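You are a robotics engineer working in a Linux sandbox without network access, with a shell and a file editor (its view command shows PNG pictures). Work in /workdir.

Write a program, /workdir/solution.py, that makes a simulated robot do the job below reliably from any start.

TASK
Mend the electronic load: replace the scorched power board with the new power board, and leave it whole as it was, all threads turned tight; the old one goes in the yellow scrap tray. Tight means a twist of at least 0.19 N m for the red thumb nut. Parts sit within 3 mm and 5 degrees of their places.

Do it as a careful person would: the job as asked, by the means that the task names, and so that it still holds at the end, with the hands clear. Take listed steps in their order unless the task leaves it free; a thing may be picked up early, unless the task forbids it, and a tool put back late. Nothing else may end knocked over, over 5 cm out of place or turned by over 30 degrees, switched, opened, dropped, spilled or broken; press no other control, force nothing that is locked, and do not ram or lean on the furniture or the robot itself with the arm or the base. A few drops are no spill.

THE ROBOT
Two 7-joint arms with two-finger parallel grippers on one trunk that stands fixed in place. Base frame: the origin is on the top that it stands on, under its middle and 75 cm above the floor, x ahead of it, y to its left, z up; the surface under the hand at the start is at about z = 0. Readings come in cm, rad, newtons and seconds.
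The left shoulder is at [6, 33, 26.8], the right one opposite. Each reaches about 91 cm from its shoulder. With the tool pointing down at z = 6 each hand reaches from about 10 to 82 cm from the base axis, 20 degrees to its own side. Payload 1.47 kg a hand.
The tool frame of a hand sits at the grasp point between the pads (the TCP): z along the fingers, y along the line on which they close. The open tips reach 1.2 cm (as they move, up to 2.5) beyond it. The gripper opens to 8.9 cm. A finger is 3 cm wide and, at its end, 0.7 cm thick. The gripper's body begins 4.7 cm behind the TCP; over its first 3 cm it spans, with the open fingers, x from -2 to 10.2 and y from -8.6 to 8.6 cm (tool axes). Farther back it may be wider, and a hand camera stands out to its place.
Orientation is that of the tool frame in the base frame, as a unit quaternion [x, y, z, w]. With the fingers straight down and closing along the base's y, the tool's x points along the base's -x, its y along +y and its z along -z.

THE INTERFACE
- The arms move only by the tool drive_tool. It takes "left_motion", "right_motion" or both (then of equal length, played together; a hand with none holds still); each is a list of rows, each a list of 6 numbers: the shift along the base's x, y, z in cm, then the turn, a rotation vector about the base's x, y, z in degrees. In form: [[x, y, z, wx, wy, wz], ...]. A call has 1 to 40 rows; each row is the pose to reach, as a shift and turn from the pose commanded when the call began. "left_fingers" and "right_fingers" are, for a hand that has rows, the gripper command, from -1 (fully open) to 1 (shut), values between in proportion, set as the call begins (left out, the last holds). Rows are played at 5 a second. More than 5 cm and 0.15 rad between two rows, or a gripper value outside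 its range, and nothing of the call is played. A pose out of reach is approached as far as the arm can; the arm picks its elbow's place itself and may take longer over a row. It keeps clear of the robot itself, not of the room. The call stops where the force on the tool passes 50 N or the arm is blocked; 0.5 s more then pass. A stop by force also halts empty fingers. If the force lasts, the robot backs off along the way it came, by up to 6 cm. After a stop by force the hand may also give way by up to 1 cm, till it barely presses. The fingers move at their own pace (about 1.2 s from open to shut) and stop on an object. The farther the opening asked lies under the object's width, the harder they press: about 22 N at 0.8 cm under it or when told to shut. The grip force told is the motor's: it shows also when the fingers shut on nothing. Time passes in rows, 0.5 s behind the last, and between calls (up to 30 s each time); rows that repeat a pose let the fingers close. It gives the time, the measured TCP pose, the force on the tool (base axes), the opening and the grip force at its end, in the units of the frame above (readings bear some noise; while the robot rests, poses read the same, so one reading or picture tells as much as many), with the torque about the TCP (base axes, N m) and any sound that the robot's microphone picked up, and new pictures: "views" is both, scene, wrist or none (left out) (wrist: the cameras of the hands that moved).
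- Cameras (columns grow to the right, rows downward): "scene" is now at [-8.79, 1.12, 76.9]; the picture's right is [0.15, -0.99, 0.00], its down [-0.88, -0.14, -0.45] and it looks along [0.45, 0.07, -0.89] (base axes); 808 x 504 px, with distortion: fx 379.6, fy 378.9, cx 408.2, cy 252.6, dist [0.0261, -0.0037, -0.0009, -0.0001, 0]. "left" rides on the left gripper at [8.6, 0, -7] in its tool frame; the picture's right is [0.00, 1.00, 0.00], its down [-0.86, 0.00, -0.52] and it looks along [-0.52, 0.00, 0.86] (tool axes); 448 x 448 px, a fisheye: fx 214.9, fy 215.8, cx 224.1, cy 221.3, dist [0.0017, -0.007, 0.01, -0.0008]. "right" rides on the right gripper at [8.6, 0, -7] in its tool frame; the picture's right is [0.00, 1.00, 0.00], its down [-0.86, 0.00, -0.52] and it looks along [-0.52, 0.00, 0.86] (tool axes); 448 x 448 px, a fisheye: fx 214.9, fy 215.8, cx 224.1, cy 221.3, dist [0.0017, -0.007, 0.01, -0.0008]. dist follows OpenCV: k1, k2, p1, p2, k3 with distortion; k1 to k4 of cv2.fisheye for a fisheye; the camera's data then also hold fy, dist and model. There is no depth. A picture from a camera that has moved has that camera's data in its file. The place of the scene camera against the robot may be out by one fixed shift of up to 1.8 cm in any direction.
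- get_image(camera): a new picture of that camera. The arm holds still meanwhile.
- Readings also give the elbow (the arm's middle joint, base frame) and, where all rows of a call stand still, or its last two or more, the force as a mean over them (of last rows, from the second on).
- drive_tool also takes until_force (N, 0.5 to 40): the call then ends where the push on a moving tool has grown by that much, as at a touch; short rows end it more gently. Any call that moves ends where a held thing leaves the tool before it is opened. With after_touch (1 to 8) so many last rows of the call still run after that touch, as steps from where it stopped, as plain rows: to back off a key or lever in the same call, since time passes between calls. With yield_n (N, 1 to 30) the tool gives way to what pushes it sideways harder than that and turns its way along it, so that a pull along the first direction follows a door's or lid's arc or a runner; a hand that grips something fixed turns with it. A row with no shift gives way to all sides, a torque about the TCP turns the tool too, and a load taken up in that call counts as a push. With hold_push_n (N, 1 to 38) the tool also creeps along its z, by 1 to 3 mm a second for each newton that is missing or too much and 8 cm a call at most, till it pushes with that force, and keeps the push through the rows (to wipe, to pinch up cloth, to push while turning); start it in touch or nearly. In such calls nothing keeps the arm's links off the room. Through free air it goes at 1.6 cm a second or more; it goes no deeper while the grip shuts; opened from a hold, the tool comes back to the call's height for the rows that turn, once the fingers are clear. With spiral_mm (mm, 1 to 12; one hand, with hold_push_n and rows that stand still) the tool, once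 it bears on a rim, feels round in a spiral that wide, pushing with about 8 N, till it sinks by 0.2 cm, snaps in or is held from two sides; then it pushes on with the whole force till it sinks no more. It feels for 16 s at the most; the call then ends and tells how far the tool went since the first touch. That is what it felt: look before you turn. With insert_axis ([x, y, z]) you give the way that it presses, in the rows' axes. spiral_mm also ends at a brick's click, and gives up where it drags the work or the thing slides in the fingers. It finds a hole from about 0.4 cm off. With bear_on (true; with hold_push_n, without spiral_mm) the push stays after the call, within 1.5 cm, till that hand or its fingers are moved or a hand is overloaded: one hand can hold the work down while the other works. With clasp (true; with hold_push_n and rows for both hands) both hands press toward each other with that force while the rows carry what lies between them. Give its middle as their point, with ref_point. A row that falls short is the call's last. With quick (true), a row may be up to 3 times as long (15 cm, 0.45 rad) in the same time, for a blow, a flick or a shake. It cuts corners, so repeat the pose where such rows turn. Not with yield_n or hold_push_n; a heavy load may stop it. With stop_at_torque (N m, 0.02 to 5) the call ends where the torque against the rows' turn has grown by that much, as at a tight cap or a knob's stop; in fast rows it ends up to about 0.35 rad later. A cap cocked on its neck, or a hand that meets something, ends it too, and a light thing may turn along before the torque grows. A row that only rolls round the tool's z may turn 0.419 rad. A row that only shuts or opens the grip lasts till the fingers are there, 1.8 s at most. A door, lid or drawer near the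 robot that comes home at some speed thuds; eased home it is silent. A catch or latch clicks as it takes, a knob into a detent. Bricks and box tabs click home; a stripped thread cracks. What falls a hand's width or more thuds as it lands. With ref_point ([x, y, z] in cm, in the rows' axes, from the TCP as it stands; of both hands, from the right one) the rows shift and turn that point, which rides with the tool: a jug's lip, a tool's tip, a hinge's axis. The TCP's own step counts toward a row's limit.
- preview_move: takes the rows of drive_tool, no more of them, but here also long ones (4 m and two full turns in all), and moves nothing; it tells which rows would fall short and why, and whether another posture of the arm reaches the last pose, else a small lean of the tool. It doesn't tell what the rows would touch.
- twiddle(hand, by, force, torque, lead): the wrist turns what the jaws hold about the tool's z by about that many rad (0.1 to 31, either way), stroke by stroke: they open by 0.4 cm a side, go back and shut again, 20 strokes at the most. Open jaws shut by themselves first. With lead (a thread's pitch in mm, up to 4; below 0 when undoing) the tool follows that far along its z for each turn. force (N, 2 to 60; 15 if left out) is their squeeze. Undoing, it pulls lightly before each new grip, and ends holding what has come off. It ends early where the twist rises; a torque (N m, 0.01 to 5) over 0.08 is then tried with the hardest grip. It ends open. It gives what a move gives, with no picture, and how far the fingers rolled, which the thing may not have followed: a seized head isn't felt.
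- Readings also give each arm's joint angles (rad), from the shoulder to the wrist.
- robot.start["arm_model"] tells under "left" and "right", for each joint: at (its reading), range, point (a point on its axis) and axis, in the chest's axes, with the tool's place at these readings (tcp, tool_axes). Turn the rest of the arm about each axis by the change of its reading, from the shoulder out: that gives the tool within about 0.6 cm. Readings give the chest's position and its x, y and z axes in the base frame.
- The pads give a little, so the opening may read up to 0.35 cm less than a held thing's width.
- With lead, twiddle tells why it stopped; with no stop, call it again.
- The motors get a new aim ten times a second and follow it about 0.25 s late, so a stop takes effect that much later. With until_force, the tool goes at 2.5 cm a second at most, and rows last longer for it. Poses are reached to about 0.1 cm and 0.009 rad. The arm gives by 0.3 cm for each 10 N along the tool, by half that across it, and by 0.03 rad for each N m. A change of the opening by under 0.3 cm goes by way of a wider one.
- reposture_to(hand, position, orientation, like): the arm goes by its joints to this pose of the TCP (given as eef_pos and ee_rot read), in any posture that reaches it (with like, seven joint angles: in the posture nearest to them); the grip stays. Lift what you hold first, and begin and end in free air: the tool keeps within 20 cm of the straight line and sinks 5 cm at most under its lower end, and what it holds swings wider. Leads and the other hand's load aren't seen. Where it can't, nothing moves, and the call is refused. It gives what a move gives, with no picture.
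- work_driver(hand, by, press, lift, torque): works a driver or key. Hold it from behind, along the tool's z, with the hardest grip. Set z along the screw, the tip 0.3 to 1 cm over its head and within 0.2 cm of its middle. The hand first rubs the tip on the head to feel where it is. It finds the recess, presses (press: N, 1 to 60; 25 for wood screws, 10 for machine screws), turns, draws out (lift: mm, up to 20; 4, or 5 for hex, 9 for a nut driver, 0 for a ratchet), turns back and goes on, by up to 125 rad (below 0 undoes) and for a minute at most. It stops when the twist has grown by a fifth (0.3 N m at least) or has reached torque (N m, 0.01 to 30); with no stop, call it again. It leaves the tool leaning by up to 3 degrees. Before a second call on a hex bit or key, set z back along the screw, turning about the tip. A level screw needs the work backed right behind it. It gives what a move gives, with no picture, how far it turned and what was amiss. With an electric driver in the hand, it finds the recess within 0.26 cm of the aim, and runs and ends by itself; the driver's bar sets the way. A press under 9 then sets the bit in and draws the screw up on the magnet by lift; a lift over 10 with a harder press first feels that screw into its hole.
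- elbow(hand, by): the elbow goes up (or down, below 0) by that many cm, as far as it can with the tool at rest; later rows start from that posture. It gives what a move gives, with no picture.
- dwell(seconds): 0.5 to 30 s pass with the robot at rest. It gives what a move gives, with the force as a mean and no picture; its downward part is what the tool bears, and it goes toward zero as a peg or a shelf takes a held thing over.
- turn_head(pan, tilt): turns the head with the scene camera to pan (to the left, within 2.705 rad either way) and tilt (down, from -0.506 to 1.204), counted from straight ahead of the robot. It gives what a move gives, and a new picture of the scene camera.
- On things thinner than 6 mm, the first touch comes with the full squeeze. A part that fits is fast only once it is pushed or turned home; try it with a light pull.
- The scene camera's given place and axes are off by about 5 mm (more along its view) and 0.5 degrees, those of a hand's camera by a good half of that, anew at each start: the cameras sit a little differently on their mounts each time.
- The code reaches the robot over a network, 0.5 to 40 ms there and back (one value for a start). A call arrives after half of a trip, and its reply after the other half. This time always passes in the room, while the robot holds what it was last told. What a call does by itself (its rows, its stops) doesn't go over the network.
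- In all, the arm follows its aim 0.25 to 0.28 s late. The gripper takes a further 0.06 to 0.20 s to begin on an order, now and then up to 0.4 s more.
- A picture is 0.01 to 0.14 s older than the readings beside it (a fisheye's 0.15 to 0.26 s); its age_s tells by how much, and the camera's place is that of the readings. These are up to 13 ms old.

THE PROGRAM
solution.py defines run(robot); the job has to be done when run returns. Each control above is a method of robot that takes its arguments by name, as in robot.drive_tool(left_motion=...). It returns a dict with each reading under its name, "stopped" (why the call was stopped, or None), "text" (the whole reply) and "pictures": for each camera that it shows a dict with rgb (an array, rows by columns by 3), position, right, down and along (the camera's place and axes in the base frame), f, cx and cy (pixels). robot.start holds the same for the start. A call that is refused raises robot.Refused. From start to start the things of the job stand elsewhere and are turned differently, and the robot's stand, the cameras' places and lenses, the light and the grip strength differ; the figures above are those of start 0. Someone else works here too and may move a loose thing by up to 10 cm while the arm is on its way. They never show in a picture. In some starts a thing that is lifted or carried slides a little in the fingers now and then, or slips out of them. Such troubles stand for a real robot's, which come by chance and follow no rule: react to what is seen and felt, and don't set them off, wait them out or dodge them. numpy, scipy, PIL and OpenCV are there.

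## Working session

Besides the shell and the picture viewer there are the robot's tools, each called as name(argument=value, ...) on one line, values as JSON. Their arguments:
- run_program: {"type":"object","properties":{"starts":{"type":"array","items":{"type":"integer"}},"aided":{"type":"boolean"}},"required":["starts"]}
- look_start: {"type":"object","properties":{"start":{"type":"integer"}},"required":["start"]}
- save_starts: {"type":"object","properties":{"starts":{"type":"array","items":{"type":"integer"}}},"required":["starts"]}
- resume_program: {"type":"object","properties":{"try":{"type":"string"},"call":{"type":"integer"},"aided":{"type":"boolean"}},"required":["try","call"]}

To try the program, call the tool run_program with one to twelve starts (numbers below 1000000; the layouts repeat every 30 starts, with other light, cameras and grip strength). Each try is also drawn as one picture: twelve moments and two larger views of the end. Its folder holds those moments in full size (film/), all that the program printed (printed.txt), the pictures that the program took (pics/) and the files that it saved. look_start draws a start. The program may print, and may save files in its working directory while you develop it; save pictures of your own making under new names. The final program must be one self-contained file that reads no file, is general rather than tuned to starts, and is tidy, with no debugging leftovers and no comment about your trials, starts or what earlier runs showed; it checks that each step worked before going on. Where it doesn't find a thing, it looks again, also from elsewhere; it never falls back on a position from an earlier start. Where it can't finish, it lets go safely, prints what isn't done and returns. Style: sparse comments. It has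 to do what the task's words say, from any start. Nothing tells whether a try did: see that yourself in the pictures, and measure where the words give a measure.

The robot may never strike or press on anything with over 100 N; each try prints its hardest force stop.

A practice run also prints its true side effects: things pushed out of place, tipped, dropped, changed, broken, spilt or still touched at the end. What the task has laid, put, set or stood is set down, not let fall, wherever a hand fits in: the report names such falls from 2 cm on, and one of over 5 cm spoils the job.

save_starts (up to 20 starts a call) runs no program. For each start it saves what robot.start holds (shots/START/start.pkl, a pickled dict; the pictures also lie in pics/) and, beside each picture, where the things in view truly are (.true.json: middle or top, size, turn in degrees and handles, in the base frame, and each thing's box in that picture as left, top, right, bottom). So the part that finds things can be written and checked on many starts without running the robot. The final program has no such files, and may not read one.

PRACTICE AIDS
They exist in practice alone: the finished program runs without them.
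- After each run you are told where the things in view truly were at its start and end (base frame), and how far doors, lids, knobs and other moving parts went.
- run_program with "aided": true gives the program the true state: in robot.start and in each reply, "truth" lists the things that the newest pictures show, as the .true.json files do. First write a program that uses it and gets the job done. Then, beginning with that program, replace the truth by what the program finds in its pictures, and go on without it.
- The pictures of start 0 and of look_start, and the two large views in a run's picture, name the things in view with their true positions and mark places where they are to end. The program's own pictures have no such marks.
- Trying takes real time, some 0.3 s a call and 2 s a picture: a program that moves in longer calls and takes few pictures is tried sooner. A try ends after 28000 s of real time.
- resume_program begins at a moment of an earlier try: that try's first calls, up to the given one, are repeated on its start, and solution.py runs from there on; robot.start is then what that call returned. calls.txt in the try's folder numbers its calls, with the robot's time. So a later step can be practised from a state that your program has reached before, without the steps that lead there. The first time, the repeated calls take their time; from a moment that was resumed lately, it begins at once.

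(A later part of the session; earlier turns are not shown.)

```bash
cd /workdir && ls -la . src dev && cat src/a_geometry.py src/b_parts.py
```

```text
.:
total 52
drwxr-xr-x  9 agent agent 4096 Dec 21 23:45 .
drwxr-xr-x 22 root  root  4096 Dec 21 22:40 ..
drwxr-xr-x  2 agent agent 4096 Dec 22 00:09 dev
-rw-r--r--  1 agent agent  599 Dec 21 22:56 list_starts.py
-rw-r--r--  1 agent agent  758 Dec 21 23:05 mont.py
drwxr-xr-x  2 agent agent 4096 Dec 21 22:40 pics
drwxr-xr-x 29 agent agent 4096 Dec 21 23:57 runs
drwxr-xr-x 32 agent agent 4096 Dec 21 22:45 shots
-rw-r--r--  1 agent agent 6615 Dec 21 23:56 solution.py
drwxr-xr-x  2 agent agent 4096 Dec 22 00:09 src
drwxr-xr-x  3 agent agent 4096 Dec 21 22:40 start0
drwxr-xr-x  2 agent agent 4096 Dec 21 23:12 v

dev:
total 112
drwxr-xr-x 2 agent agent  4096 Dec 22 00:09 .
drwxr-xr-x 9 agent agent  4096 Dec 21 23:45 ..
-rw-r--r-- 1 agent agent  2048 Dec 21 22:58 base.py
-rw-r--r-- 1 agent agent  4865 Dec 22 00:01 dims.pkl
-rw-r--r-- 1 agent agent  6638 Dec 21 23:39 dims.py
-rw-r--r-- 1 agent agent  1958 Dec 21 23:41 dims2.py
-rw-r--r-- 1 agent agent  1097 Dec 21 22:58 e1.py
-rw-r--r-- 1 agent agent  1996 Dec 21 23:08 e2.py
-rw-r--r-- 1 agent agent  3173 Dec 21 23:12 e3.py
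-rw-r--r-- 1 agent agent  5882 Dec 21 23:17 e4.py
-rw-r--r-- 1 agent agent  2732 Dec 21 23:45 e5.py
-rw-r--r-- 1 agent agent   185 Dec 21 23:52 e6.py
-rw-r--r-- 1 agent agent  2033 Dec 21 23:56 e7.py
-rw-r--r-- 1 agent agent  2061 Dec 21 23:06 kin.py
-rw-r--r-- 1 agent agent  1468 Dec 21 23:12 kin_cls.py
-rw-r--r-- 1 agent agent  1066 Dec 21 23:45 rec.py
-rw-r--r-- 1 agent agent   791 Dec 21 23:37 sheet.py
-rw-r--r-- 1 agent agent  2143 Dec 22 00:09 t1.py
-rw-r--r-- 1 agent agent 11432 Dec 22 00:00 v1.py
-rw-r--r-- 1 agent agent  1592 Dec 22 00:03 v2.py
-rw-r--r-- 1 agent agent  2178 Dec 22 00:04 v3.py
-rw-r--r-- 1 agent agent  4205 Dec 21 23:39 vis0.py

src:
total 32
drwxr-xr-x 2 agent agent  4096 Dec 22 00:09 .
drwxr-xr-x 9 agent agent  4096 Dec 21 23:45 ..
-rw-r--r-- 1 agent agent  5582 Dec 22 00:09 a_geometry.py
-rw-r--r-- 1 agent agent  2279 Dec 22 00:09 b_parts.py
-rw-r--r-- 1 agent agent 12246 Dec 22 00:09 c_vision.py
"""Mend the electronic load with the right arm. Lengths are in cm, angles in degrees."""
import itertools
import math

import cv2
import numpy as np
from scipy import ndimage
from scipy.optimize import least_squares
from scipy.spatial.transform import Rotation

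inv, norm = np.linalg.inv, np.linalg.norm
UP = np.array([0.0, 0.0, 1.0])


# ---------------------------------------------------------------- geometry

def turn(axis, degrees):
    return Rotation.from_euler(axis, degrees, degrees=True).as_matrix()


def pose(place=(0, 0, 0), axes=None):
    T = np.eye(4)
    T[:3, 3] = place
    if axes is not None:
        T[:3, :3] = axes
    return T


def flat(x, y, z=0.0, yaw=0.0):
    return pose((x, y, z), turn('z', yaw))


def twist(v):
    return pose(v[:3], Rotation.from_rotvec(v[3:6]).as_matrix())


def apply(T, points):
    return np.asarray(points, float) @ T[:3, :3].T + T[:3, 3]


def heading(v):
    return math.degrees(math.atan2(v[1], v[0]))


def wrap(degrees, period=360):
    return (degrees + period / 2) % period - period / 2


def tilt(T):
    return math.degrees(math.acos(np.clip(T[2, 2], -1, 1)))


def box(x0, x1, y0, y1):
    return np.array([[x0, y0], [x1, y0], [x1, y1], [x0, y1]], float)


def disc(radius, x=0.0, y=0.0, sides=20):
    a = np.arange(sides) * 2 * np.pi / sides
    return np.c_[np.cos(a), np.sin(a)] * radius / math.cos(math.pi / sides) ** 0.5 + [x, y]


class Prism:
    """An upright convex prism. With z0 == z1 it is a mark on a surface that faces up (or down)."""

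    def __init__(self, outline, z0, z1, colour=None, outlined=True, facing=1):
        self.outline, self.z0, self.z1 = outline, z0, z1
        self.colour, self.outlined, self.facing = colour, outlined, facing
        self.sides = np.roll(outline, -1, 0) - outline
        self.normals = np.c_[self.sides[:, 1], -self.sides[:, 0], np.zeros(len(outline))]
        self.normals /= norm(self.normals, axis=1)[:, None]
        self.planes = np.vstack([self.normals, UP, -UP])
        self.offsets = np.r_[(self.normals[:, :2] * outline).sum(1), z1, -z0]

    def edges(self, spacing):
        """Rows of point, tangent and the normals of the two faces that meet there."""
        rows = []
        mark = self.z0 == self.z1
        for a, side, n, before in zip(self.outline, self.sides, self.normals, np.roll(self.normals, 1, 0)):
            count = max(1, round(norm(side) / spacing))
            for t in (np.arange(count) + 0.5) / count:
                for z, face in [(self.z1, UP * self.facing)] if mark else [(self.z1, UP), (self.z0, -UP)]:
                    rows.append([*(a + t * side), z, *side / norm(side), 0, *n, *face])
            count = round((self.z1 - self.z0) / spacing)
            rows += [[*a, self.z0 + (i + 0.5) / count * (self.z1 - self.z0), *UP, *n, *before] for i in range(count)]
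        return np.array(rows)

    def hides(self, points, eye, slack=0.04):
        gap = self.offsets - slack - points @ self.planes.T
        rate = (eye - points) @ self.planes.T
        t = gap / np.where(np.abs(rate) < 1e-9, 1e-9, rate)
        enter = np.where(rate <= -1e-9, t, 0).max(1)
        leave = np.where(rate > -1e-9, t, 1).min(1)
        return leave > np.maximum(enter, 0)

    def holds(self, points, margin=0.0):
        return (points @ self.planes.T <= self.offsets + margin).all(-1)

    def corners(self):
        return np.array([[*p, z] for p in self.outline for z in (self.z0, self.z1)])

    def face(self, z, spacing, inset):
        low, high = self.outline.min(0) + inset, self.outline.max(0) - inset
        xs, ys = (np.linspace(a, b, max(2, math.ceil((b - a) / spacing) + 1)) for a, b in zip(low, high))
        points = np.array([[x, y, z] for x in xs for y in ys])
        return points[(points @ self.normals.T <= self.offsets[:-2] - inset + 0.03).all(1)]

    def moved(self, by):
        return Prism(self.outline + by[:2], self.z0 + by[2], self.z1 + by[2], self.colour, self.outlined, self.facing)


COLOURS = ('red', 'yellow', 'green', 'white', 'dark', 'grey', 'metal')
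TONES = {'red': (0, 1, 0), 'yellow': (0, 0, 1), 'white': (1, 0, 0), 'black': (-1, 0, 0)}


class Shape:
    """Prisms with samples along their edges and coloured spots on their faces."""

    def __init__(self, prisms, spacing):
        self.prisms = prisms
        self.solids = [p for p in prisms if p.z1 > p.z0]
        self.corners = np.vstack([p.corners() for p in self.solids])
        self.middle = (self.corners.min(0) + self.corners.max(0)) / 2
        self.radius = norm(self.corners - self.middle, axis=1).max()
        drawn = [(p, p.edges(spacing)) for p in prisms if p.outlined]
        self.edges = np.vstack([e for _, e in drawn])
        self.is_mark = np.concatenate([np.full(len(e), p.z0 == p.z1) for p, e in drawn])
        self.tones = np.vstack([np.tile(TONES.get(p.colour, (0, 0, 0)), (len(e), 1)) for p, e in drawn])
        spots = []
        for i, p in enumerate(prisms):
            if p.colour not in COLOURS:
                continue
            found = [[*q, *UP * p.facing] for q in p.face(p.z1, spacing * 1.5, min(0.4, spacing * 0.7))]
            if p.z1 > p.z0:
                found += [[*q, *-UP] for q in p.face(p.z0, spacing * 1.5, min(0.4, spacing * 0.7))]
            if p.z1 - p.z0 > 0.8:
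                found += [[*(a + s / 2), (p.z0 + p.z1) / 2, *n] for a, s, n in zip(p.outline, p.sides, p.normals)]
            spots += [[*q, COLOURS.index(p.colour)] for q in found
                      if not any(o.holds(np.array(q[:3]), 0.12) for o in prisms[i + 1:])]
        self.spots = np.array(spots)


# ---------------------------------------------------------------- the things
# The load's frame has x from its front to its back and z up from the table.

STUDS = ((1.4, 5.6), (1.4, -5.6))
STUD_TOP = 9.2
PITCH = 0.125


def holes(z, facing=1):
    return [Prism(disc(0.45, 0, y, 10), z, z, facing=facing) for _, y in STUDS]


def board(plate, connector):
    return [Prism(box(-3.79, 3.79, -2.5, 2.5), 0, 0.13, plate),
            Prism(box(-3.29, -2.05, -1.3, 1.3), 0.13, 1.86, connector),
            Prism(box(0.37, 2.44, 0.31, 1.89), 0.13, 0.56, 'dark'),
            Prism(box(0.37, 2.44, -1.89, -0.31), 0.13, 0.56, 'dark')]


LOAD = [Prism(box(-5.39, 5.39, -7.89, 7.89), 0, 4.54, 'grey'),
        Prism(box(-4.24, 4.24, -2.94, 2.94), 4.6, 5.03, 'black'),
        *[Prism(disc(0.37, x, y, 12), 4.6, STUD_TOP, outlined=False) for x, y in STUDS]]
TRAY = [Prism(box(-6.2, 6.2, -4.7, 4.7), 0, 2.8, 'yellow')]
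SINK = [Prism(box(-2.27, 2.27, -6.78, 6.78), 0, 0.49, 'metal'),
        Prism(box(-2.3, 2.3, -3.07, 3.07), 0.49, 2.6, 'metal'), *holes(0.49), *holes(0, -1)]
SPACER = [Prism(disc(0.9, sides=24), 0, 2.4, 'metal'),
          Prism(disc(0.9, sides=24), 2.4, 2.4, 'white'), Prism(disc(0.42, sides=12), 2.4, 2.4, 'black'),
          Prism(disc(0.9, sides=24), 0, 0, 'white', facing=-1), Prism(disc(0.42, sides=12), 0, 0, 'black', facing=-1)]
FAN = [Prism(box(-2.47, 2.47, -6.78, 6.78), 0, 0.28, 'grey'), Prism(box(-2.48, 2.48, -2.48, 2.48), 0.28, 1.78, 'dark'),
       Prism(disc(2.32, sides=28), 1.78, 1.78, 'black'), Prism(disc(0.82), 1.76, 1.76, 'white'),
       *holes(0.28), *holes(0, -1)]
NUT = [Prism(disc(0.76), 0, 0.83, 'red'), Prism(disc(1.255, sides=28), 0.83, 1.94, 'red'),
       Prism(disc(0.41, sides=10), 1.94, 1.94), Prism(disc(0.41, sides=10), 0, 0, facing=-1)]


def tip_reach(opening):
    return 2.53 - 1.28 * (opening / 8.87) ** 2.9


def fingers(opening):
    tip, half = tip_reach(opening), opening / 2
    steps = ((1.55, half - 0.05, half + 0.85, tip + 0.05), (1.6, half + 0.5, half + 1.5, tip - 1.2),
             (1.7, half + 0.2, half + 2.6, tip - 3.1), (1.7, 1, 8.8, tip - 4.8))
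    return [Prism(box(-x, x, *sorted((side * y0, side * y1))), -6, z) for x, y0, y1, z in steps for side in (1, -1)]


PALM = Prism(box(-3, 4.2, -7, 7), -14, -4.6)
```

```bash
cd /workdir && cat src/c_vision.py && cat dev/t1.py && cat dev/rec.py
```

```text
# ---------------------------------------------------------------- pictures

OPPONENTS = np.array([[1 / 3, 1 / 3, 1 / 3], [1.2, -1.2, 0], [0.7, 0.7, -1.4]], np.float32)


def ramp(value, zero, one):
    return np.clip((value - zero) / (one - zero), 0, 1)


class View:
    """A picture with its camera, and the solids that are known to stand in the way."""

    def __init__(self, picture, mount=np.eye(4)):
        axes = Rotation.from_matrix(np.transpose([picture['right'], picture['down'], picture['along']]))
        self.told = pose(picture['position'], axes.as_matrix())
        self.camera = self.told @ mount
        self.fisheye = picture['model'] == 'fisheye'
        self.focal, self.centre = np.array([picture['f'], picture['fy']]), np.array([picture['cx'], picture['cy']])
        self.dist = picture['dist']
        self.blockers = []
        rgb = np.asarray(picture['rgb'], np.float32)
        self.size = np.array(rgb.shape[1::-1])
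        self.image = cv2.GaussianBlur(rgb @ OPPONENTS.T, (0, 0), 0.6)
        self.classify(rgb)
        self.responses = None

    def classify(self, rgb):
        """Colours are judged against the blue table, which takes out the light and the colour cast."""
        logs = np.log(cv2.GaussianBlur(rgb, (0, 0), 0.7) + 12)
        light, u, v = logs.mean(2), logs[..., 0] - logs[..., 1], logs[..., 2] - logs[..., 1]
        blue = (u < -0.08) & (v > 0.1) & (light > 4)
        if blue.mean() < 0.02:
            raise Trouble('the table does not show in the picture')
        light, u, v = (a - np.median(a[blue]) for a in (light, u, v))
        plain = ramp(abs(u + v), 0.4, 0.2) * ramp(u - v, 1.1, 0.8)
        self.table = ramp(u - v, 0.2, 0.1) * ramp(abs(u + v), 0.3, 0.15) * ramp(light, -1.2, -0.9)
        grey = plain * ramp(u - v, 0.1, 0.25)
        self.pale = grey * ramp(light, -0.2, 0)
        self.colours = np.stack([
            ramp(u + v, 0.35, 0.7) * ramp(u, 0.5, 0.8), ramp(v, -0.5, -0.7) * ramp(u, 0, 0.15) * ramp(u, 0.75, 0.6),
            ramp(u + v, -0.25, -0.45) * ramp(u, 0.25, 0.1), grey * ramp(light, -0.5, -0.1),
            ramp(light, -0.1, -0.4) * ramp(u - v, 0.05, 0.2), grey,
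            plain * np.maximum(ramp(u - v, 0.05, 0.2), 0.4)])

    def project(self, points, camera=None):
        camera = self.camera if camera is None else camera
        q = (points - camera[:3, 3]) @ camera[:3, :3]
        r, k = np.hypot(q[..., 0], q[..., 1]) + 1e-12, self.dist
        if self.fisheye:
            a = np.arctan2(r, q[..., 2])
            s = np.minimum(a * a, 2)
            bent = a * (1 + s * (k[0] + s * (k[1] + s * (k[2] + s * k[3]))))
        else:
            a = np.minimum(r / np.maximum(q[..., 2], 1e-6), 2.5)
            bent = a * (1 + a * a * (k[0] + a * a * k[1]))
        return q[..., :2] * (bent / r)[..., None] * self.focal + self.centre

    def inside(self, pixels):
        ok = ((pixels > 5) & (pixels < self.size - 6)).all(-1)
        return ok & (norm(pixels - self.centre, axis=-1) < 225) if self.fisheye else ok

    def read(self, layers, pixels, layer=None):
        x, y = np.moveaxis(np.clip(np.rint(pixels), 0, self.size - 1).astype(int), -1, 0)
        return layers[y, x] if layer is None else layers[layer, y, x]

    def unhidden(self, points, blockers):
        free = np.ones(len(points), bool)
        for solids, T in blockers:
            back = inv(T)
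            local, eye = apply(back, points), apply(back, self.camera[:3, 3])
            for solid in solids:
                free &= ~solid.hides(local, eye)
        return free

    def seen(self, points, own):
        return self.inside(self.project(points)) & self.unhidden(points, own + self.blockers)

    def silhouette(self, shape, T):
        e = shape.edges
        sight = apply(inv(T), self.camera[:3, 3]) - e[:, :3]
        a, b = (sight * e[:, 6:9]).sum(1), (sight * e[:, 9:]).sum(1)
        index = np.flatnonzero(np.where(shape.is_mark, b > 0, a * b < 0))
        return index[self.unhidden(apply(T, e[index, :3]), [(shape.solids, T)])]

    def facing(self, shape, T):
        spots = shape.spots
        sight = apply(inv(T), self.camera[:3, 3]) - spots[:, :3]
        spots = spots[(sight * spots[:, 3:6]).sum(1) > 0.3 * norm(sight, axis=1)]
        return spots[self.unhidden(apply(T, spots[:, :3]), [(shape.solids, T)])]

    def match(self, shape, T, reach):
        """For the outline in sight: its points, their pixels, outward normals, and the nearest edges' offset and strength."""
        index = self.silhouette(shape, T)
        index = index[self.seen(apply(T, shape.edges[index, :3]), [])]
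        if len(index) < 6:
            return None
        e, tones = shape.edges[index], shape.tones[index]
        pixels = self.project(apply(T, e[:, :3]))
        along = self.project(apply(T, e[:, :3] + 0.01 * e[:, 3:6])) - pixels
        along /= norm(along, axis=1)[:, None] + 1e-12
        out = self.project(apply(T, e[:, :3] + 0.01 * (e[:, 6:9] + e[:, 9:] * ~shape.is_mark[index, None]))) - pixels
        normals = along[:, ::-1] * [1, -1]
        normals *= np.sign((normals * out).sum(1))[:, None]
        t = np.arange(-reach - 1, reach + 1.01, 0.5)
        grids = [(pixels + s * along)[:, None] + t[:, None] * normals[:, None] for s in (-1, 0, 1)]
        profile = np.mean([cv2.remap(self.image, g.astype(np.float32), None, cv2.INTER_CUBIC) for g in grids], 0)
        step = profile[:, :-2] - profile[:, 2:]
        g = np.where(tones.any(1)[:, None], np.maximum((step * tones[:, None]).sum(2), 0), norm(step, axis=2))
        t, left, mid, right = t[2:-2], g[:, :-2], g[:, 1:-1], g[:, 2:]
        merit = np.where((mid >= left) & (mid > right), np.sqrt(mid) * np.exp(-0.5 * (t / (0.6 * reach)) ** 2), 0)
        best = np.arange(len(e)), merit.argmax(1)
        a, b, c, found = left[best], mid[best], right[best], merit[best] > 0
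        offsets = t[best[1]] + 0.25 * (a - c) / np.minimum(a - 2 * b + c, -1e-9)
        return e[:, :3], pixels, normals, np.where(found, offsets, 0), np.where(found, b, 0)

    def support(self, shape, T):
        """How much of the outline lies on edges, from 0 to 1."""
        found = self.match(shape, T, 2)
        if found is None:
            return 0.0
        *_, offsets, strength = found
        return (ramp(strength, 2, 7) * ramp(abs(offsets), 1.4, 0.6)).sum() / (len(offsets) + 4)

    def likeness(self, shape, T):
        """How well both outline and colours agree with the picture, from 0 to 1."""
        spots = self.facing(shape, T)
        spots = spots[self.seen(apply(T, spots[:, :3]), [])]
        if len(spots) < 2:
            return 0.0
        kinds = spots[:, 6].astype(int)
        agree = self.read(self.colours, self.project(apply(T, spots[:, :3])), kinds)
        return self.support(shape, T) * np.mean([agree[kinds == k].mean() for k in set(kinds)]) ** 0.7

    def edge_responses(self):
        if self.responses is None:
            gx, gy = (cv2.Sobel(self.image, cv2.CV_32F, *d, scale=1 / 8) for d in ((1, 0), (0, 1)))
            xx, yy, xy = (gx * gx).sum(2), (gy * gy).sum(2), (gx * gy).sum(2)
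            angle, strength = 0.5 * np.arctan2(2 * xy, xx - yy), ramp(np.hypot(xx - yy, 2 * xy) ** 0.5, 2, 10)
            bins = [np.float32(strength * np.cos(angle - k * np.pi / 8) ** 10) for k in range(8)]
            self.responses = np.stack([cv2.GaussianBlur(cv2.dilate(b, np.ones((3, 3))), (0, 0), 1.2) for b in bins])
        return self.responses

    def guesses(self, shape, rests, centre, radius, ground=None, count=6):
        """Likely poses of a shape in one of the given rests, within a radius of a place."""
        step = 2.5 * norm(self.camera[:3, 3] - [*centre[:2], 0]) / self.focal[0]
        ticks = np.arange(-math.ceil(radius / step), math.ceil(radius / step) + 1) * step
        grid = np.array([[x, y, 0] for x in ticks for y in ticks if math.hypot(x, y) <= radius + step / 2])
        grid += [*centre[:2], 0]
        if ground is not None:
            grid[:, 2] = ground(grid)
        sight = grid + [0, 0, rests[0][2, 3] + shape.middle[2]]
        grid = grid[self.inside(self.project(sight)) & (self.read(self.table, self.project(sight)) < 1.1)]
        if not len(grid):
            return []
        ranked = []
        for rest in rests:
            T = pose(grid.mean(0)) @ rest
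            spots = self.facing(shape, T)
            if not len(spots):
                continue
            kinds = spots[:, 6].astype(int)
            colour = 0
            for k in set(kinds):
                some = spots[kinds == k, :3]
                some = some[np.linspace(0, len(some) - 1, min(len(some), 7)).astype(int)]
                colour += self.read(self.colours[k], self.project(grid[:, None] + apply(rest, some))).mean(1)
            colour /= len(set(kinds))
            keep = np.argsort(-colour)[:600]
            keep = keep[colour[keep] > 0.3]
            if not len(keep):
                continue
            e = shape.edges[self.silhouette(shape, pose(grid[keep].mean(0)) @ rest)]
            e = e[np.linspace(0, len(e) - 1, min(len(e), 60)).astype(int)]
            points = grid[keep, None] + apply(rest, e[:, :3])
            pixels = self.project(points)
            along = self.project(points + 0.05 * e[:, 3:6] @ rest[:3, :3].T) - pixels
            bins = np.rint(np.arctan2(along[..., 0], -along[..., 1]) * 8 / np.pi).astype(int) % 8
            merit = (self.read(self.edge_responses(), pixels, bins) * self.inside(pixels)).mean(1) * colour[keep]
            ranked += [(merit[i], pose(grid[keep[i]]) @ rest) for i in np.argsort(-merit)[:25]]
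        chosen, probes = [], shape.corners[::max(1, len(shape.corners) // 12)]
        for _, T in sorted(ranked, key=lambda r: -r[0]):
            if len(chosen) < count and all(abs(apply(T, probes) - apply(C, probes)).max() > 2.5 * step for C in chosen):
                chosen.append(T)
        return chosen


def solve(jacobian, offsets, strength, reach, now, spread):
    """One robust step for parameters that stand at `now` and are expected within `spread` of zero."""
    prior, step = (0.6 / np.asarray(spread)) ** 2, np.zeros(len(now))
    for scale in (2, 1.5, 1, 1, 1):
        w = ramp(strength, 0, 12) ** 2 / (1 + ((jacobian @ step - offsets) / (0.25 * scale * reach ** 0.7)) ** 2)
        step = np.linalg.solve(jacobian.T @ (jacobian * w[:, None]) + np.diag(prior), jacobian.T @ (w * offsets) - prior * now)
    return now + step


def refine(views, shape, T, spread, frame=None, reaches=(5, 3, 2, 2)):
    """Fit a pose to the pictures. `spread` is its freedom (cm, rad) along and about the axes of `frame`."""
    frame = pose(apply(T, shape.middle)) if frame is None else frame
    local, x = inv(frame) @ T, np.zeros(6)
    for reach in reaches:
        rows = []
        for view in views:
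            found = view.match(shape, frame @ twist(x) @ local, reach)
            if found is not None:
                points, pixels, normals, offsets, strength = found
                moved = [view.project(apply(frame @ twist(x + d) @ local, points)) for d in np.eye(6) * 1e-5]
                rows.append(np.c_[((np.array(moved) - pixels) * normals).sum(2).T / 1e-5, offsets, strength])
        if not rows:
            break
        rows = np.vstack(rows)
        x = solve(rows[:, :6], rows[:, 6], rows[:, 7], reach, x, spread)
    return frame @ twist(x) @ local


def calibrate(views, shape, poses):
    """The error of the hand camera's mount and the shape's one true pose, from its apparent pose in each view."""
    marks = [view.match(shape, T, 2) for view, T in zip(views, poses)]

    def misfit(x):
        T, mount = poses[0] @ flat(x[6], x[7], -poses[0][2, 3], x[8]), twist(x[:6])
        return np.concatenate([((view.project(apply(T, points), view.told @ mount) - pixels) * normals).sum(1) - offsets
                               for view, (points, pixels, normals, offsets, _) in zip(views, marks)])

    weights = ramp(np.concatenate([m[4] for m in marks]), 0, 12)
    x = least_squares(lambda x: misfit(x) * weights, np.zeros(9), loss='soft_l1', f_scale=0.5).x
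    return twist(x[:6]), poses[0] @ flat(x[6], x[7], -poses[0][2, 3], x[8])


ON_TABLE = (1.5, 1.5, 1e-4, 1e-5, 1e-5, 0.2)
LEVEL = (1.0, 1.0, 1.0, 1e-5, 1e-5, 0.1)
import pickle, glob, sys, time
class Trouble(Exception): pass
for f in 'a_geometry b_parts c_vision'.split(): exec(open(f'/workdir/src/{f}.py').read())
np.set_printoptions(precision=2, suppress=True, linewidth=200)
whole = Shape(LOAD + [p.moved(np.array(o)) for ps, o in ((SINK[:2], (1.4, 0, 5.2)), (FAN[:4], (1.4, 0, 8.1)), (NUT[:3], (1.4, 5.6, 8.4)), (NUT[:3], (1.4, -5.6, 8.4))) for p in ps], 0.6)
tray = Shape(TRAY, 0.8); new = Shape(board('green', 'yellow'), 0.4)
def spins(step, period=360): return [flat(0, 0, 0, a) for a in np.arange(0, period, step)]
def best(view, shape, rests, centre, radius, spread=ON_TABLE, count=6):
    out = []
    for T in view.guesses(shape, rests, centre, radius, count=count):
        T = refine([view], shape, T, spread); out.append((view.likeness(shape, T), T))
    return sorted(out, key=lambda a: -a[0])
def hview(s, mount=np.eye(4)):
    tag, cam, r, l = s; v = View(r['pictures'][cam], mount); v.tool = pose(l['right_eef_pos'], Rotation.from_quat(l['right_ee_rot']).as_matrix())
    v.blockers = [(fingers(l['right_opening']) + [PALM], v.tool)]; v.truth = r['truth']; return v
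if __name__ == '__main__':
  for run in sorted(glob.glob('/workdir/runs/008*')) + sorted(glob.glob('/workdir/runs/010*')):
    sh = pickle.load(open(run + '/shots.pkl', 'rb')); v = View(sh[0][2]['pictures']['scene']); tr = {t['name']: t for t in sh[0][2]['truth']}
    o = run[-12:]; t0 = time.time()
    for shape, rests, name, off in ((whole, spins(8), 'cooling fan', (-1.4, 0)), (tray, spins(10, 180), 'scrap', (0, 0)), (new, spins(12), 'new power board', (0, 0))):
        b = best(v, shape, rests, (26, 14), 32)
        if name not in tr or not b: o += ' none'; continue
        c = np.array(tr[name].get('centre', tr[name].get('top'))[:2]) + off
        T = b[0][1]; other = [s for s, U in b if norm(U[:2, 3] - T[:2, 3]) > 2 or abs(wrap(heading(U[:, 0]) - heading(T[:, 0]), 180 if shape is tray else 360)) > 20]
        o += ' | %.2f (%.2f) %s %5.1f' % (b[0][0], max(other + [0]), T[:2, 3] - c, wrap(heading(T[:, 0]) - tr[name]['yaw'] - 90, 180 if shape is tray else 360))
    print(o, '%.1fs' % (time.time() - t0))

# ---- practice recorder ----
import pickle as _pk
class _Rec:
    def __init__(s, robot):
        s._r = robot; s.start = robot.start; s.Refused = robot.Refused; s.log = []; s.shots = []; s.last = robot.start; s.tag = ''
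    def __getattr__(s, name):
        f = getattr(s._r, name)
        def g(**k):
            r = f(**k)
            lite = {a: b for a, b in r.items() if a not in ('pictures', 'truth', 'text')}
            if name not in ('get_image', 'preview_move'): s.last = r
            s.log.append((name, k, lite if name != 'preview_move' else r['text'], s.tag))
            for cam in r.get('pictures') or {}:
                s.shots.append((s.tag, cam, {'pictures': r['pictures'], 'truth': r.get('truth'), 'call': len(s.log)}, {a: b for a, b in s.last.items() if a not in ('pictures', 'truth', 'text', 'arm_model')}))
            return r
        return g
    def save(s):
        _pk.dump(s.shots, open('shots.pkl', 'wb')); _pk.dump(s.log, open('log.pkl', 'wb'))
_run = run
def run(robot):
    r = _Rec(robot)
    try: _run(r)
    finally: r.save()
```

```bash
cd /workdir && cat dev/base.py dev/e4.py dev/e7.py dev/kin_cls.py dev/sheet.py
```

```text
import math, pickle
import numpy as np
import cv2
from scipy.spatial.transform import Rotation as Rot

DOWN = np.diag([-1.0, 1.0, -1.0])
def rz(deg):
    return Rot.from_euler('z', deg, degrees=True).as_matrix()
def ry(deg):
    return Rot.from_euler('y', deg, degrees=True).as_matrix()
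def down(yaw, pitch=0):
    return rz(yaw) @ ry(pitch) @ DOWN

class X:
    def __init__(s, robot):
        s.r = robot; s.last = robot.start; s.shots = []
    def call(s, name, **k):
        s.last = getattr(s.r, name)(**k)
        return s.last
    def pos(s, h='left'): return np.array(s.last[h + '_eef_pos'], float)
    def R(s, h='left'): return Rot.from_quat(s.last[h + '_ee_rot']).as_matrix()
    def move(s, p=None, R=None, h='left', step=3.0, astep=8.0, grip=None, hold=0, **k):
        p0, R0 = s.pos(h), s.R(h)
        d = np.zeros(3) if p is None else np.array(p, float) - p0
        w = np.zeros(3) if R is None else Rot.from_matrix(R @ R0.T).as_rotvec(degrees=True)
        n = max(1, int(math.ceil(max(np.linalg.norm(d) / step, np.linalg.norm(w) / astep))))
        n = min(n, 40 - hold)
        rows = [list(map(float, np.r_[d, w] * (i + 1) / n)) for i in range(n)]
        rows += [rows[-1]] * hold
        k[h + '_motion'] = rows
        if grip is not None: k[h + '_fingers'] = grip
        r = s.call('drive_tool', **k)
        if r['stopped']: print('stopped', r['stopped'])
        return r
    def grip(s, g, h='left'):
        return s.call('drive_tool', **{h + '_motion': [[0] * 6], h + '_fingers': g})
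    def shot(s, tag, cam='left'):
        r = s.r.get_image(camera=cam)
        s.shots.append((tag, cam, r, {k: v for k, v in s.last.items() if k not in ('pictures', 'truth')}))
        return r
    def show(s, tag, h='left'):
        l = s.last
        print(tag, 't', l['clock'], 'p', l[h + '_eef_pos'], 'q', l[h + '_ee_rot'], 'F', l[h + '_wrist_force'], 'T', l[h + '_ft_torque'], 'open', l[h + '_opening'], l[h + '_grip_force'], 'j', l[h + '_joint angles'])
    def save(s):
        pickle.dump(s.shots, open('shots.pkl', 'wb'))
import time
np.set_printoptions(precision=3, suppress=True, linewidth=170)
def run(robot):
    x = X(robot); h = 'right'
    try: job(robot, x, h)
    finally: x.save()
def job(robot, x, h):
    K = Kin(robot.start, 'left')
    q = np.array([1.57, 0, -1.57, 0.6, 0, 2.3, 2.7])
    p, R, _, _ = K.fk(q)
    x.call('reposture_to', hand='left', position=list(p), orientation=list(Rot.from_matrix(R).as_quat()), like=list(q))
    T0 = [t for t in robot.start['truth'] if t['name'] == 'new power board'][0]
    def S(tag):
        l = x.last
        print(tag, 't', l['clock'], 'p', l[h + '_eef_pos'], 'F', l.get(h + '_mean force', l[h + '_wrist_force']), 'T', l[h + '_ft_torque'], 'open', l[h + '_opening'], l[h + '_grip_force'], [(k, v) for k, v in l.items() if 'sound' in k or 'hear' in k])
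    def look(tag, name):
        r = x.shot(tag, h); t = [t for t in r['truth'] if name in t['name']]
        print('    ', tag, [(a.get('centre'), a['yaw'], a.get('tilt')) for a in t]); return t
    def go(p, R, **k):
        x.move(p, R, h, **k)
        for _ in range(3):
            if np.linalg.norm(x.pos(h) - p) < 0.05: break
            x.move(p, R, h)
    def opening(w): return 1 - w / 4.44
    def roll(deg, dz=0, **k):
        n = int(math.ceil(abs(deg) / 22))
        rows = [[0, 0, dz * (i + 1) / n, 0, 0, deg * (i + 1) / n] for i in range(n)]
        return x.call('drive_tool', right_motion=rows, **k)
    def probe(dz, f, step=0.15):
        n = min(40, int(math.ceil(abs(dz) / step)))
        return x.call('drive_tool', right_motion=[[0, 0, dz * (i + 1) / n, 0, 0, 0] for i in range(n)], until_force=f)
    def over(p, yaw, z=16, grip=None):
        c = x.pos(h)
        if c[2] < z - 0.5: x.move([c[0], c[1], z], None, h)
        x.move([p[0], p[1], z], down(yaw), h, grip=grip, hold=2)
    def unscrew(P):
        P = np.array(P, float)
        over(P, -120, 15, opening(4)); look('pre nut', 'nut')
        go(P, down(-120), step=1)
        for s in range(20):
            x.grip(1, h)
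            roll(175, 0.06)
            r = probe(0.45, 4); S('stroke %d %s' % (s, bool(r['stopped'])))
            if not r['stopped']: break
            P[2] += 0.06
            x.grip(opening(3.6), h); roll(-175); go(P, down(-120))
        look('free', 'nut')
        x.move([P[0], P[1], 14], down(0), h, hold=2); look('held nut', 'nut')
    def setdown(p, yaw, z, name, w):
        over(p, yaw); x.move([p[0], p[1], z + 0.8], down(yaw), h, hold=2); look('carried ' + name, name)
        probe(-1.5, 3); S('set ' + name)
        x.grip(opening(w), h); x.move([p[0], p[1], z + 4], None, h, hold=2); look('laid ' + name, name)
    def pick(p, yaw, w, name, up):
        over(p, yaw, 16, opening(w))
        x.move([p[0], p[1], p[2] + 4], down(yaw), h, hold=2); look('pre ' + name, name)
        go(np.array(p, float), down(yaw), step=1); x.grip(1, h); S('grip ' + name); look('grip ' + name, name)
        x.move([p[0], p[1], up], None, h, step=0.5, hold=3, until_force=12); S('lift ' + name); look('lift ' + name, name)
    def fit(p, yaw, name, w, above):
        over(p, yaw, 16); go(np.array([p[0], p[1], above]), down(yaw), hold=2); look('above ' + name, name)
        probe(p[2] - above - 0.4, 5, 0.2); S('fit ' + name); look('fit ' + name, name)
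        x.grip(opening(w), h); x.move([p[0], p[1], 14], None, h, hold=2); look('fitted ' + name, name)
    for yaw in (0, -90, -180):
        over([37.4, 19], yaw, 16); look('cal', 'fan')
    x.move([30, -12, 30], down(0), h); x.shot('scene', 'scene')
    N = [[33, 7], [33, 2]]; SP = [[33, -2.5], [28, -2.5]]; FAN = [25.5, 22]; SINK = [26, 7]
    for k, y in enumerate((24.6, 13.4)):
        unscrew([37.4, y, 11.6]); setdown(N[k], 0, 3.2, 'nut', 4)
    pick([37.4, 19, 10.95], 0, 6.6, 'fan', 13.5); setdown(FAN, 0, 2.85, 'fan', 6.6)
    for k, y in enumerate((24.6, 13.4)):
        pick([37.4, y, 9.1], -90, 3.5, 'spacer', 13.5); setdown(SP[k], 0, 3.4, 'spacer', 3.5)
    pick([37.4, 19, 8.1], 0, 7.6, 'sink', 13); setdown(SINK, 0, 2.9, 'sink', 7.6)
    for yaw in (-180, -90, 0):
        over([36, 19], yaw, 13); look('bare', 'scorched')
    pick([33.5, 19, 7.75], 0, 4, 'scorched', 11); setdown([40.5, 4], 0, 3.5, 'scorched', 4)
    for yaw in (-180, -90, 0):
        over([36, 19], yaw, 13); look('empty', 'load')
    a = T0['yaw'] - 90
    c = np.array(T0['centre'][:2]) + 2.5 * np.array([math.cos(math.radians(a)), math.sin(math.radians(a))])
    yaw = (a + 180 + 290) % 360 - 290
    for yy in (0, yaw / 2): over(c, yy, 14); look('new', 'new')
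    pick([*c, 3.15], yaw, 4, 'new', 6); over([26, 19], yaw / 2); fit([33.5, 19, 7.75], 0, 'new', 4, 9)
    pick([*SINK, 2.9], 0, 7.6, 'sink', 6); fit([37.4, 19, 8.1], 0, 'sink', 7.6, 12.6)
    for k, y in enumerate((24.6, 13.4)):
        pick([*SP[k], 3.4], 0, 3.5, 'spacer', 6); fit([37.4, y, 9.1], -90, 'spacer', 3.5, 13.1)
    pick([*FAN, 2.85], 0, 6.6, 'fan', 6); fit([37.4, 19, 10.95], 0, 'fan', 6.6, 12.6)
    for k, y in enumerate((24.6, 13.4)):
        pick([*N[k], 3.2], 0, 4, 'nut', 6)
        P = np.array([37.4, y, 13.0])
        over(P, 55); go(P, down(55), hold=2); look('above nut', 'nut')
        probe(-1.2, 4); S('touch'); look('touch nut', 'nut')
        for s in range(20):
            r = roll(-175, -0.08, stop_at_torque=0.15); S('in %d %s' % (s, r['stopped']))
            if s < 3 or r['stopped']: look('in', 'nut')
            if r['stopped']: break
            z = x.pos(h)[2]
            if s < 3:
                r = probe(0.45, 3); print('pull', r['stopped'])
            x.grip(opening(3.6), h); roll(175); go(np.array([37.4, y, z]), down(55)); x.grip(1, h)
        for i in range(8):
            x.call('drive_tool', right_motion=[[0, 0, 0, 0, 0, -2]] * 3); S('tighten')
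            if abs(x.last['right_ft_torque'][2]) > 0.28: break
        look('tight', 'nut')
        x.grip(opening(4), h); x.move([37.4, y, 16], None, h)
    look('end', 'load')
np.set_printoptions(precision=2, suppress=True, linewidth=170)
def run(robot):
    x = X(robot); h = 'right'
    K = Kin(robot.start, 'left')
    q = np.array([-1.6, -0.08, 1.8, 0.65, 0, 2.2, 2.7])
    p, R, _, _ = K.fk(q)
    c = x.pos(h); x.move([c[0], c[1], 37], None, h); x.move([34, -22, 37], down(0), h, step=4.5)
    c = x.pos('left'); x.move([c[0], c[1], 40], None, 'left', until_force=15); x.move([38, 25, 44], None, 'left', until_force=15)
    print(x.last['left_joint angles'], x.last['left_elbow'])
    x.call('reposture_to', hand='left', position=list(p), orientation=list(Rot.from_matrix(R).as_quat()), like=list(q))
    print(p, x.last['left_joint angles'], x.last['left_elbow'], x.last['stopped'], [k for k in x.last if 'leant' in k])
    robot.tag = 'scene'; r = robot.turn_head(pan=0.35, tilt=1.12)
    tr = {t['name']: t for t in r['truth']}
    x.move([26, 2, 20], down(0), h, step=4.5)
    def prev(*way):
        p0, R0 = x.pos(h), x.R(h); rows = []
        for p, yaw, lean in way:
            rows.append([*map(float, np.array(p) - p0), *map(float, Rot.from_matrix(down(yaw, lean) @ R0.T).as_rotvec(degrees=True))])
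        return robot.preview_move(right_motion=rows)['text']
    t = tr['new power board']; a = math.radians(t['yaw'] - 90); c = np.array(t['centre'][:2]) + 2.67 * np.array([math.cos(a), math.sin(a)])
    out = ''
    for yaw in range(60, -301, -30):
        s = prev(([26, 2, 16], yaw / 2, 0), ([26, 2, 16], yaw, 0), ([*c, 14], yaw, 0), ([*c, 3.1], yaw, 0))
        out += f' {yaw}:' + ('ok' if 'every row' in s else '-')
    print(c, (t['yaw'] + 90 + 300) % 360 - 300, out)
    S = np.array(tr['cooling fan']['centre'][:2]) + [0, 5.6]
    for lean in (0, 6, 10, 14):
        out = ''
        for yaw in range(-10, -221, -20):
            s = prev(([26, 2, 16], yaw / 2, 0), ([26, 2, 16], yaw, lean), ([*S, 13.5], yaw, lean))
            out += f' {yaw}:' + ('ok' if 'every row' in s else '-')
        print(S, lean, out)
        if '-' not in out.replace(' -', ''): break
    print(s[:300])
class Kin:
    def __init__(s, start, h):
        m = start['arm_model'][h]
        s.at = np.array(m['at']); s.lim = np.array(m['range'])
        s.pt = np.array(m['point']) + np.array(start['chest position'])
        s.ax = np.array(m['axis']); s.ax /= np.linalg.norm(s.ax, axis=1)[:, None]
        s.tcp = np.array(m['tcp']) + np.array(start['chest position'])
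        s.R0 = np.array(m['tool_axes']).T
    def fk(s, q):
        R = np.eye(3); t = np.zeros(3); P = []; A = []
        for i in range(7):
            p = R @ s.pt[i] + t; a = R @ s.ax[i]
            P.append(p); A.append(a)
            Q = Rot.from_rotvec(a * (q[i] - s.at[i])).as_matrix()
            R = Q @ R; t = Q @ (t - p) + p
        return R @ s.tcp + t, R @ s.R0, np.array(P), np.array(A)
    def ik(s, p, R, q0, n=100, pull=None):
        q = np.array(q0, float)
        for _ in range(n):
            pp, RR, P, A = s.fk(q)
            e = np.r_[(p - pp) / 30, Rot.from_matrix(R @ RR.T).as_rotvec()]
            J = np.vstack([np.cross(A, pp - P).T / 30, A.T])
            Ji = J.T @ np.linalg.inv(J @ J.T + 1e-4 * np.eye(6))
            dq = Ji @ e
            if pull is not None: dq += (np.eye(7) - Ji @ J) @ (0.2 * (pull - q) * np.array([0,0,1,0,0,0,0]))
            dq *= min(1, 0.3 / (np.abs(dq).max() + 1e-9))
            q = np.clip(q + dq, s.lim[:, 0], s.lim[:, 1])
            if np.abs(dq).max() < 1e-4: break
        return q, np.linalg.norm(e[:3]) * 30, np.linalg.norm(e[3:])
import sys,pickle,cv2,numpy as np
# sheet.py run out scale cols crop idx...
sh=pickle.load(open(f'/workdir/runs/{sys.argv[1]}/shots.pkl','rb'))
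if len(sys.argv)==2:
    print([(i,s[0]) for i,s in enumerate(sh)]); sys.exit()
out,sc,cols=sys.argv[2],float(sys.argv[3]),int(sys.argv[4]); c=list(map(int,sys.argv[5].split(',')))
ims=[]
for i in map(int,sys.argv[6:]):
    tag,cam,r,l=sh[i]
    im=r['pictures'][cam]['rgb'][c[1]:c[3],c[0]:c[2],::-1]
    im=(255*(im/255.)**0.7).astype(np.uint8)
    im=cv2.resize(im,None,fx=sc,fy=sc,interpolation=cv2.INTER_CUBIC)
    cv2.putText(im,f'{i} {tag}',(5,15),0,0.5,(0,255,255),1); ims.append(im)
while len(ims)%cols: ims.append(np.zeros_like(ims[0]))
cv2.imwrite('/workdir/v/'+out,np.vstack([np.hstack(ims[i:i+cols]) for i in range(0,len(ims),cols)]))
```

```bash
cd /workdir && python3 dev/sheet.py 007_start26 && python3 dev/sheet.py 007_start26 a.png 1 4 0,0,448,448 0 4 7 12 16 22 31 40 && ls runs/010* runs/007_start26 | head -60
```

```text
[(0, 'cal'), (1, 'cal'), (2, 'cal'), (3, 'scene'), (4, 'pre nut'), (5, 'free'), (6, 'held nut'), (7, 'carried nut'), (8, 'laid nut'), (9, 'pre nut'), (10, 'free'), (11, 'held nut'), (12, 'carried nut'), (13, 'laid nut'), (14, 'pre fan'), (15, 'grip fan'), (16, 'lift fan'), (17, 'carried fan'), (18, 'laid fan'), (19, 'pre spacer'), (20, 'grip spacer'), (21, 'lift spacer'), (22, 'carried spacer'), (23, 'laid spacer'), (24, 'pre spacer'), (25, 'grip spacer'), (26, 'lift spacer'), (27, 'carried spacer'), (28, 'laid spacer'), (29, 'pre sink'), (30, 'grip sink'), (31, 'lift sink'), (32, 'carried sink'), (33, 'laid sink'), (34, 'bare'), (35, 'bare'), (36, 'bare'), (37, 'pre scorched'), (38, 'grip scorched'), (39, 'lift scorched'), (40, 'carried scorched'), (41, 'laid scorched'), (42, 'empty'), (43, 'empty'), (44, 'empty'), (45, 'new'), (46, 'new'), (47, 'pre new'), (48, 'grip new'), (49, 'lift new'), (50, 'above new'), (51, 'fit new'), (52, 'fitted new'),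 (53, 'pre sink'), (54, 'grip sink'), (55, 'lift sink'), (56, 'above sink'), (57, 'fit sink'), (58, 'fitted sink'), (59, 'pre spacer'), (60, 'grip spacer'), (61, 'lift spacer'), (62, 'above spacer'), (63, 'fit spacer'), (64, 'fitted spacer'), (65, 'pre spacer'), (66, 'grip spacer'), (67, 'lift spacer'), (68, 'above spacer'), (69, 'fit spacer'), (70, 'fitted spacer'), (71, 'pre fan'), (72, 'grip fan'), (73, 'lift fan'), (74, 'above fan'), (75, 'fit fan'), (76, 'fitted fan'), (77, 'pre nut'), (78, 'grip nut'), (79, 'lift nut'), (80, 'above nut'), (81, 'touch nut'), (82, 'in'), (83, 'in'), (84, 'in'), (85, 'in'), (86, 'tight'), (87, 'pre nut'), (88, 'grip nut'), (89, 'lift nut'), (90, 'above nut'), (91, 'touch nut'), (92, 'in'), (93, 'in'), (94, 'in'), (95, 'in'), (96, 'tight'), (97, 'end')]
runs/007_start26:
calls.txt
film
film.png
pics
printed.txt
shots.pkl
solution.py

runs/010_start12:
calls.txt
film
film.png
log.pkl
pics
printed.txt
shots.pkl
solution.py

runs/010_start137:
calls.txt
film
film.png
log.pkl
pics
printed.txt
shots.pkl
solution.py

runs/010_start226:
calls.txt
film
film.png
log.pkl
pics
printed.txt
shots.pkl
solution.py

runs/010_start298:
calls.txt
film
film.png
log.pkl
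pics
printed.txt
shots.pkl
solution.py

runs/010_start67:
calls.txt
film
film.png
log.pkl
pics
printed.txt
shots.pkl
solution.py

runs/010_start8:
```

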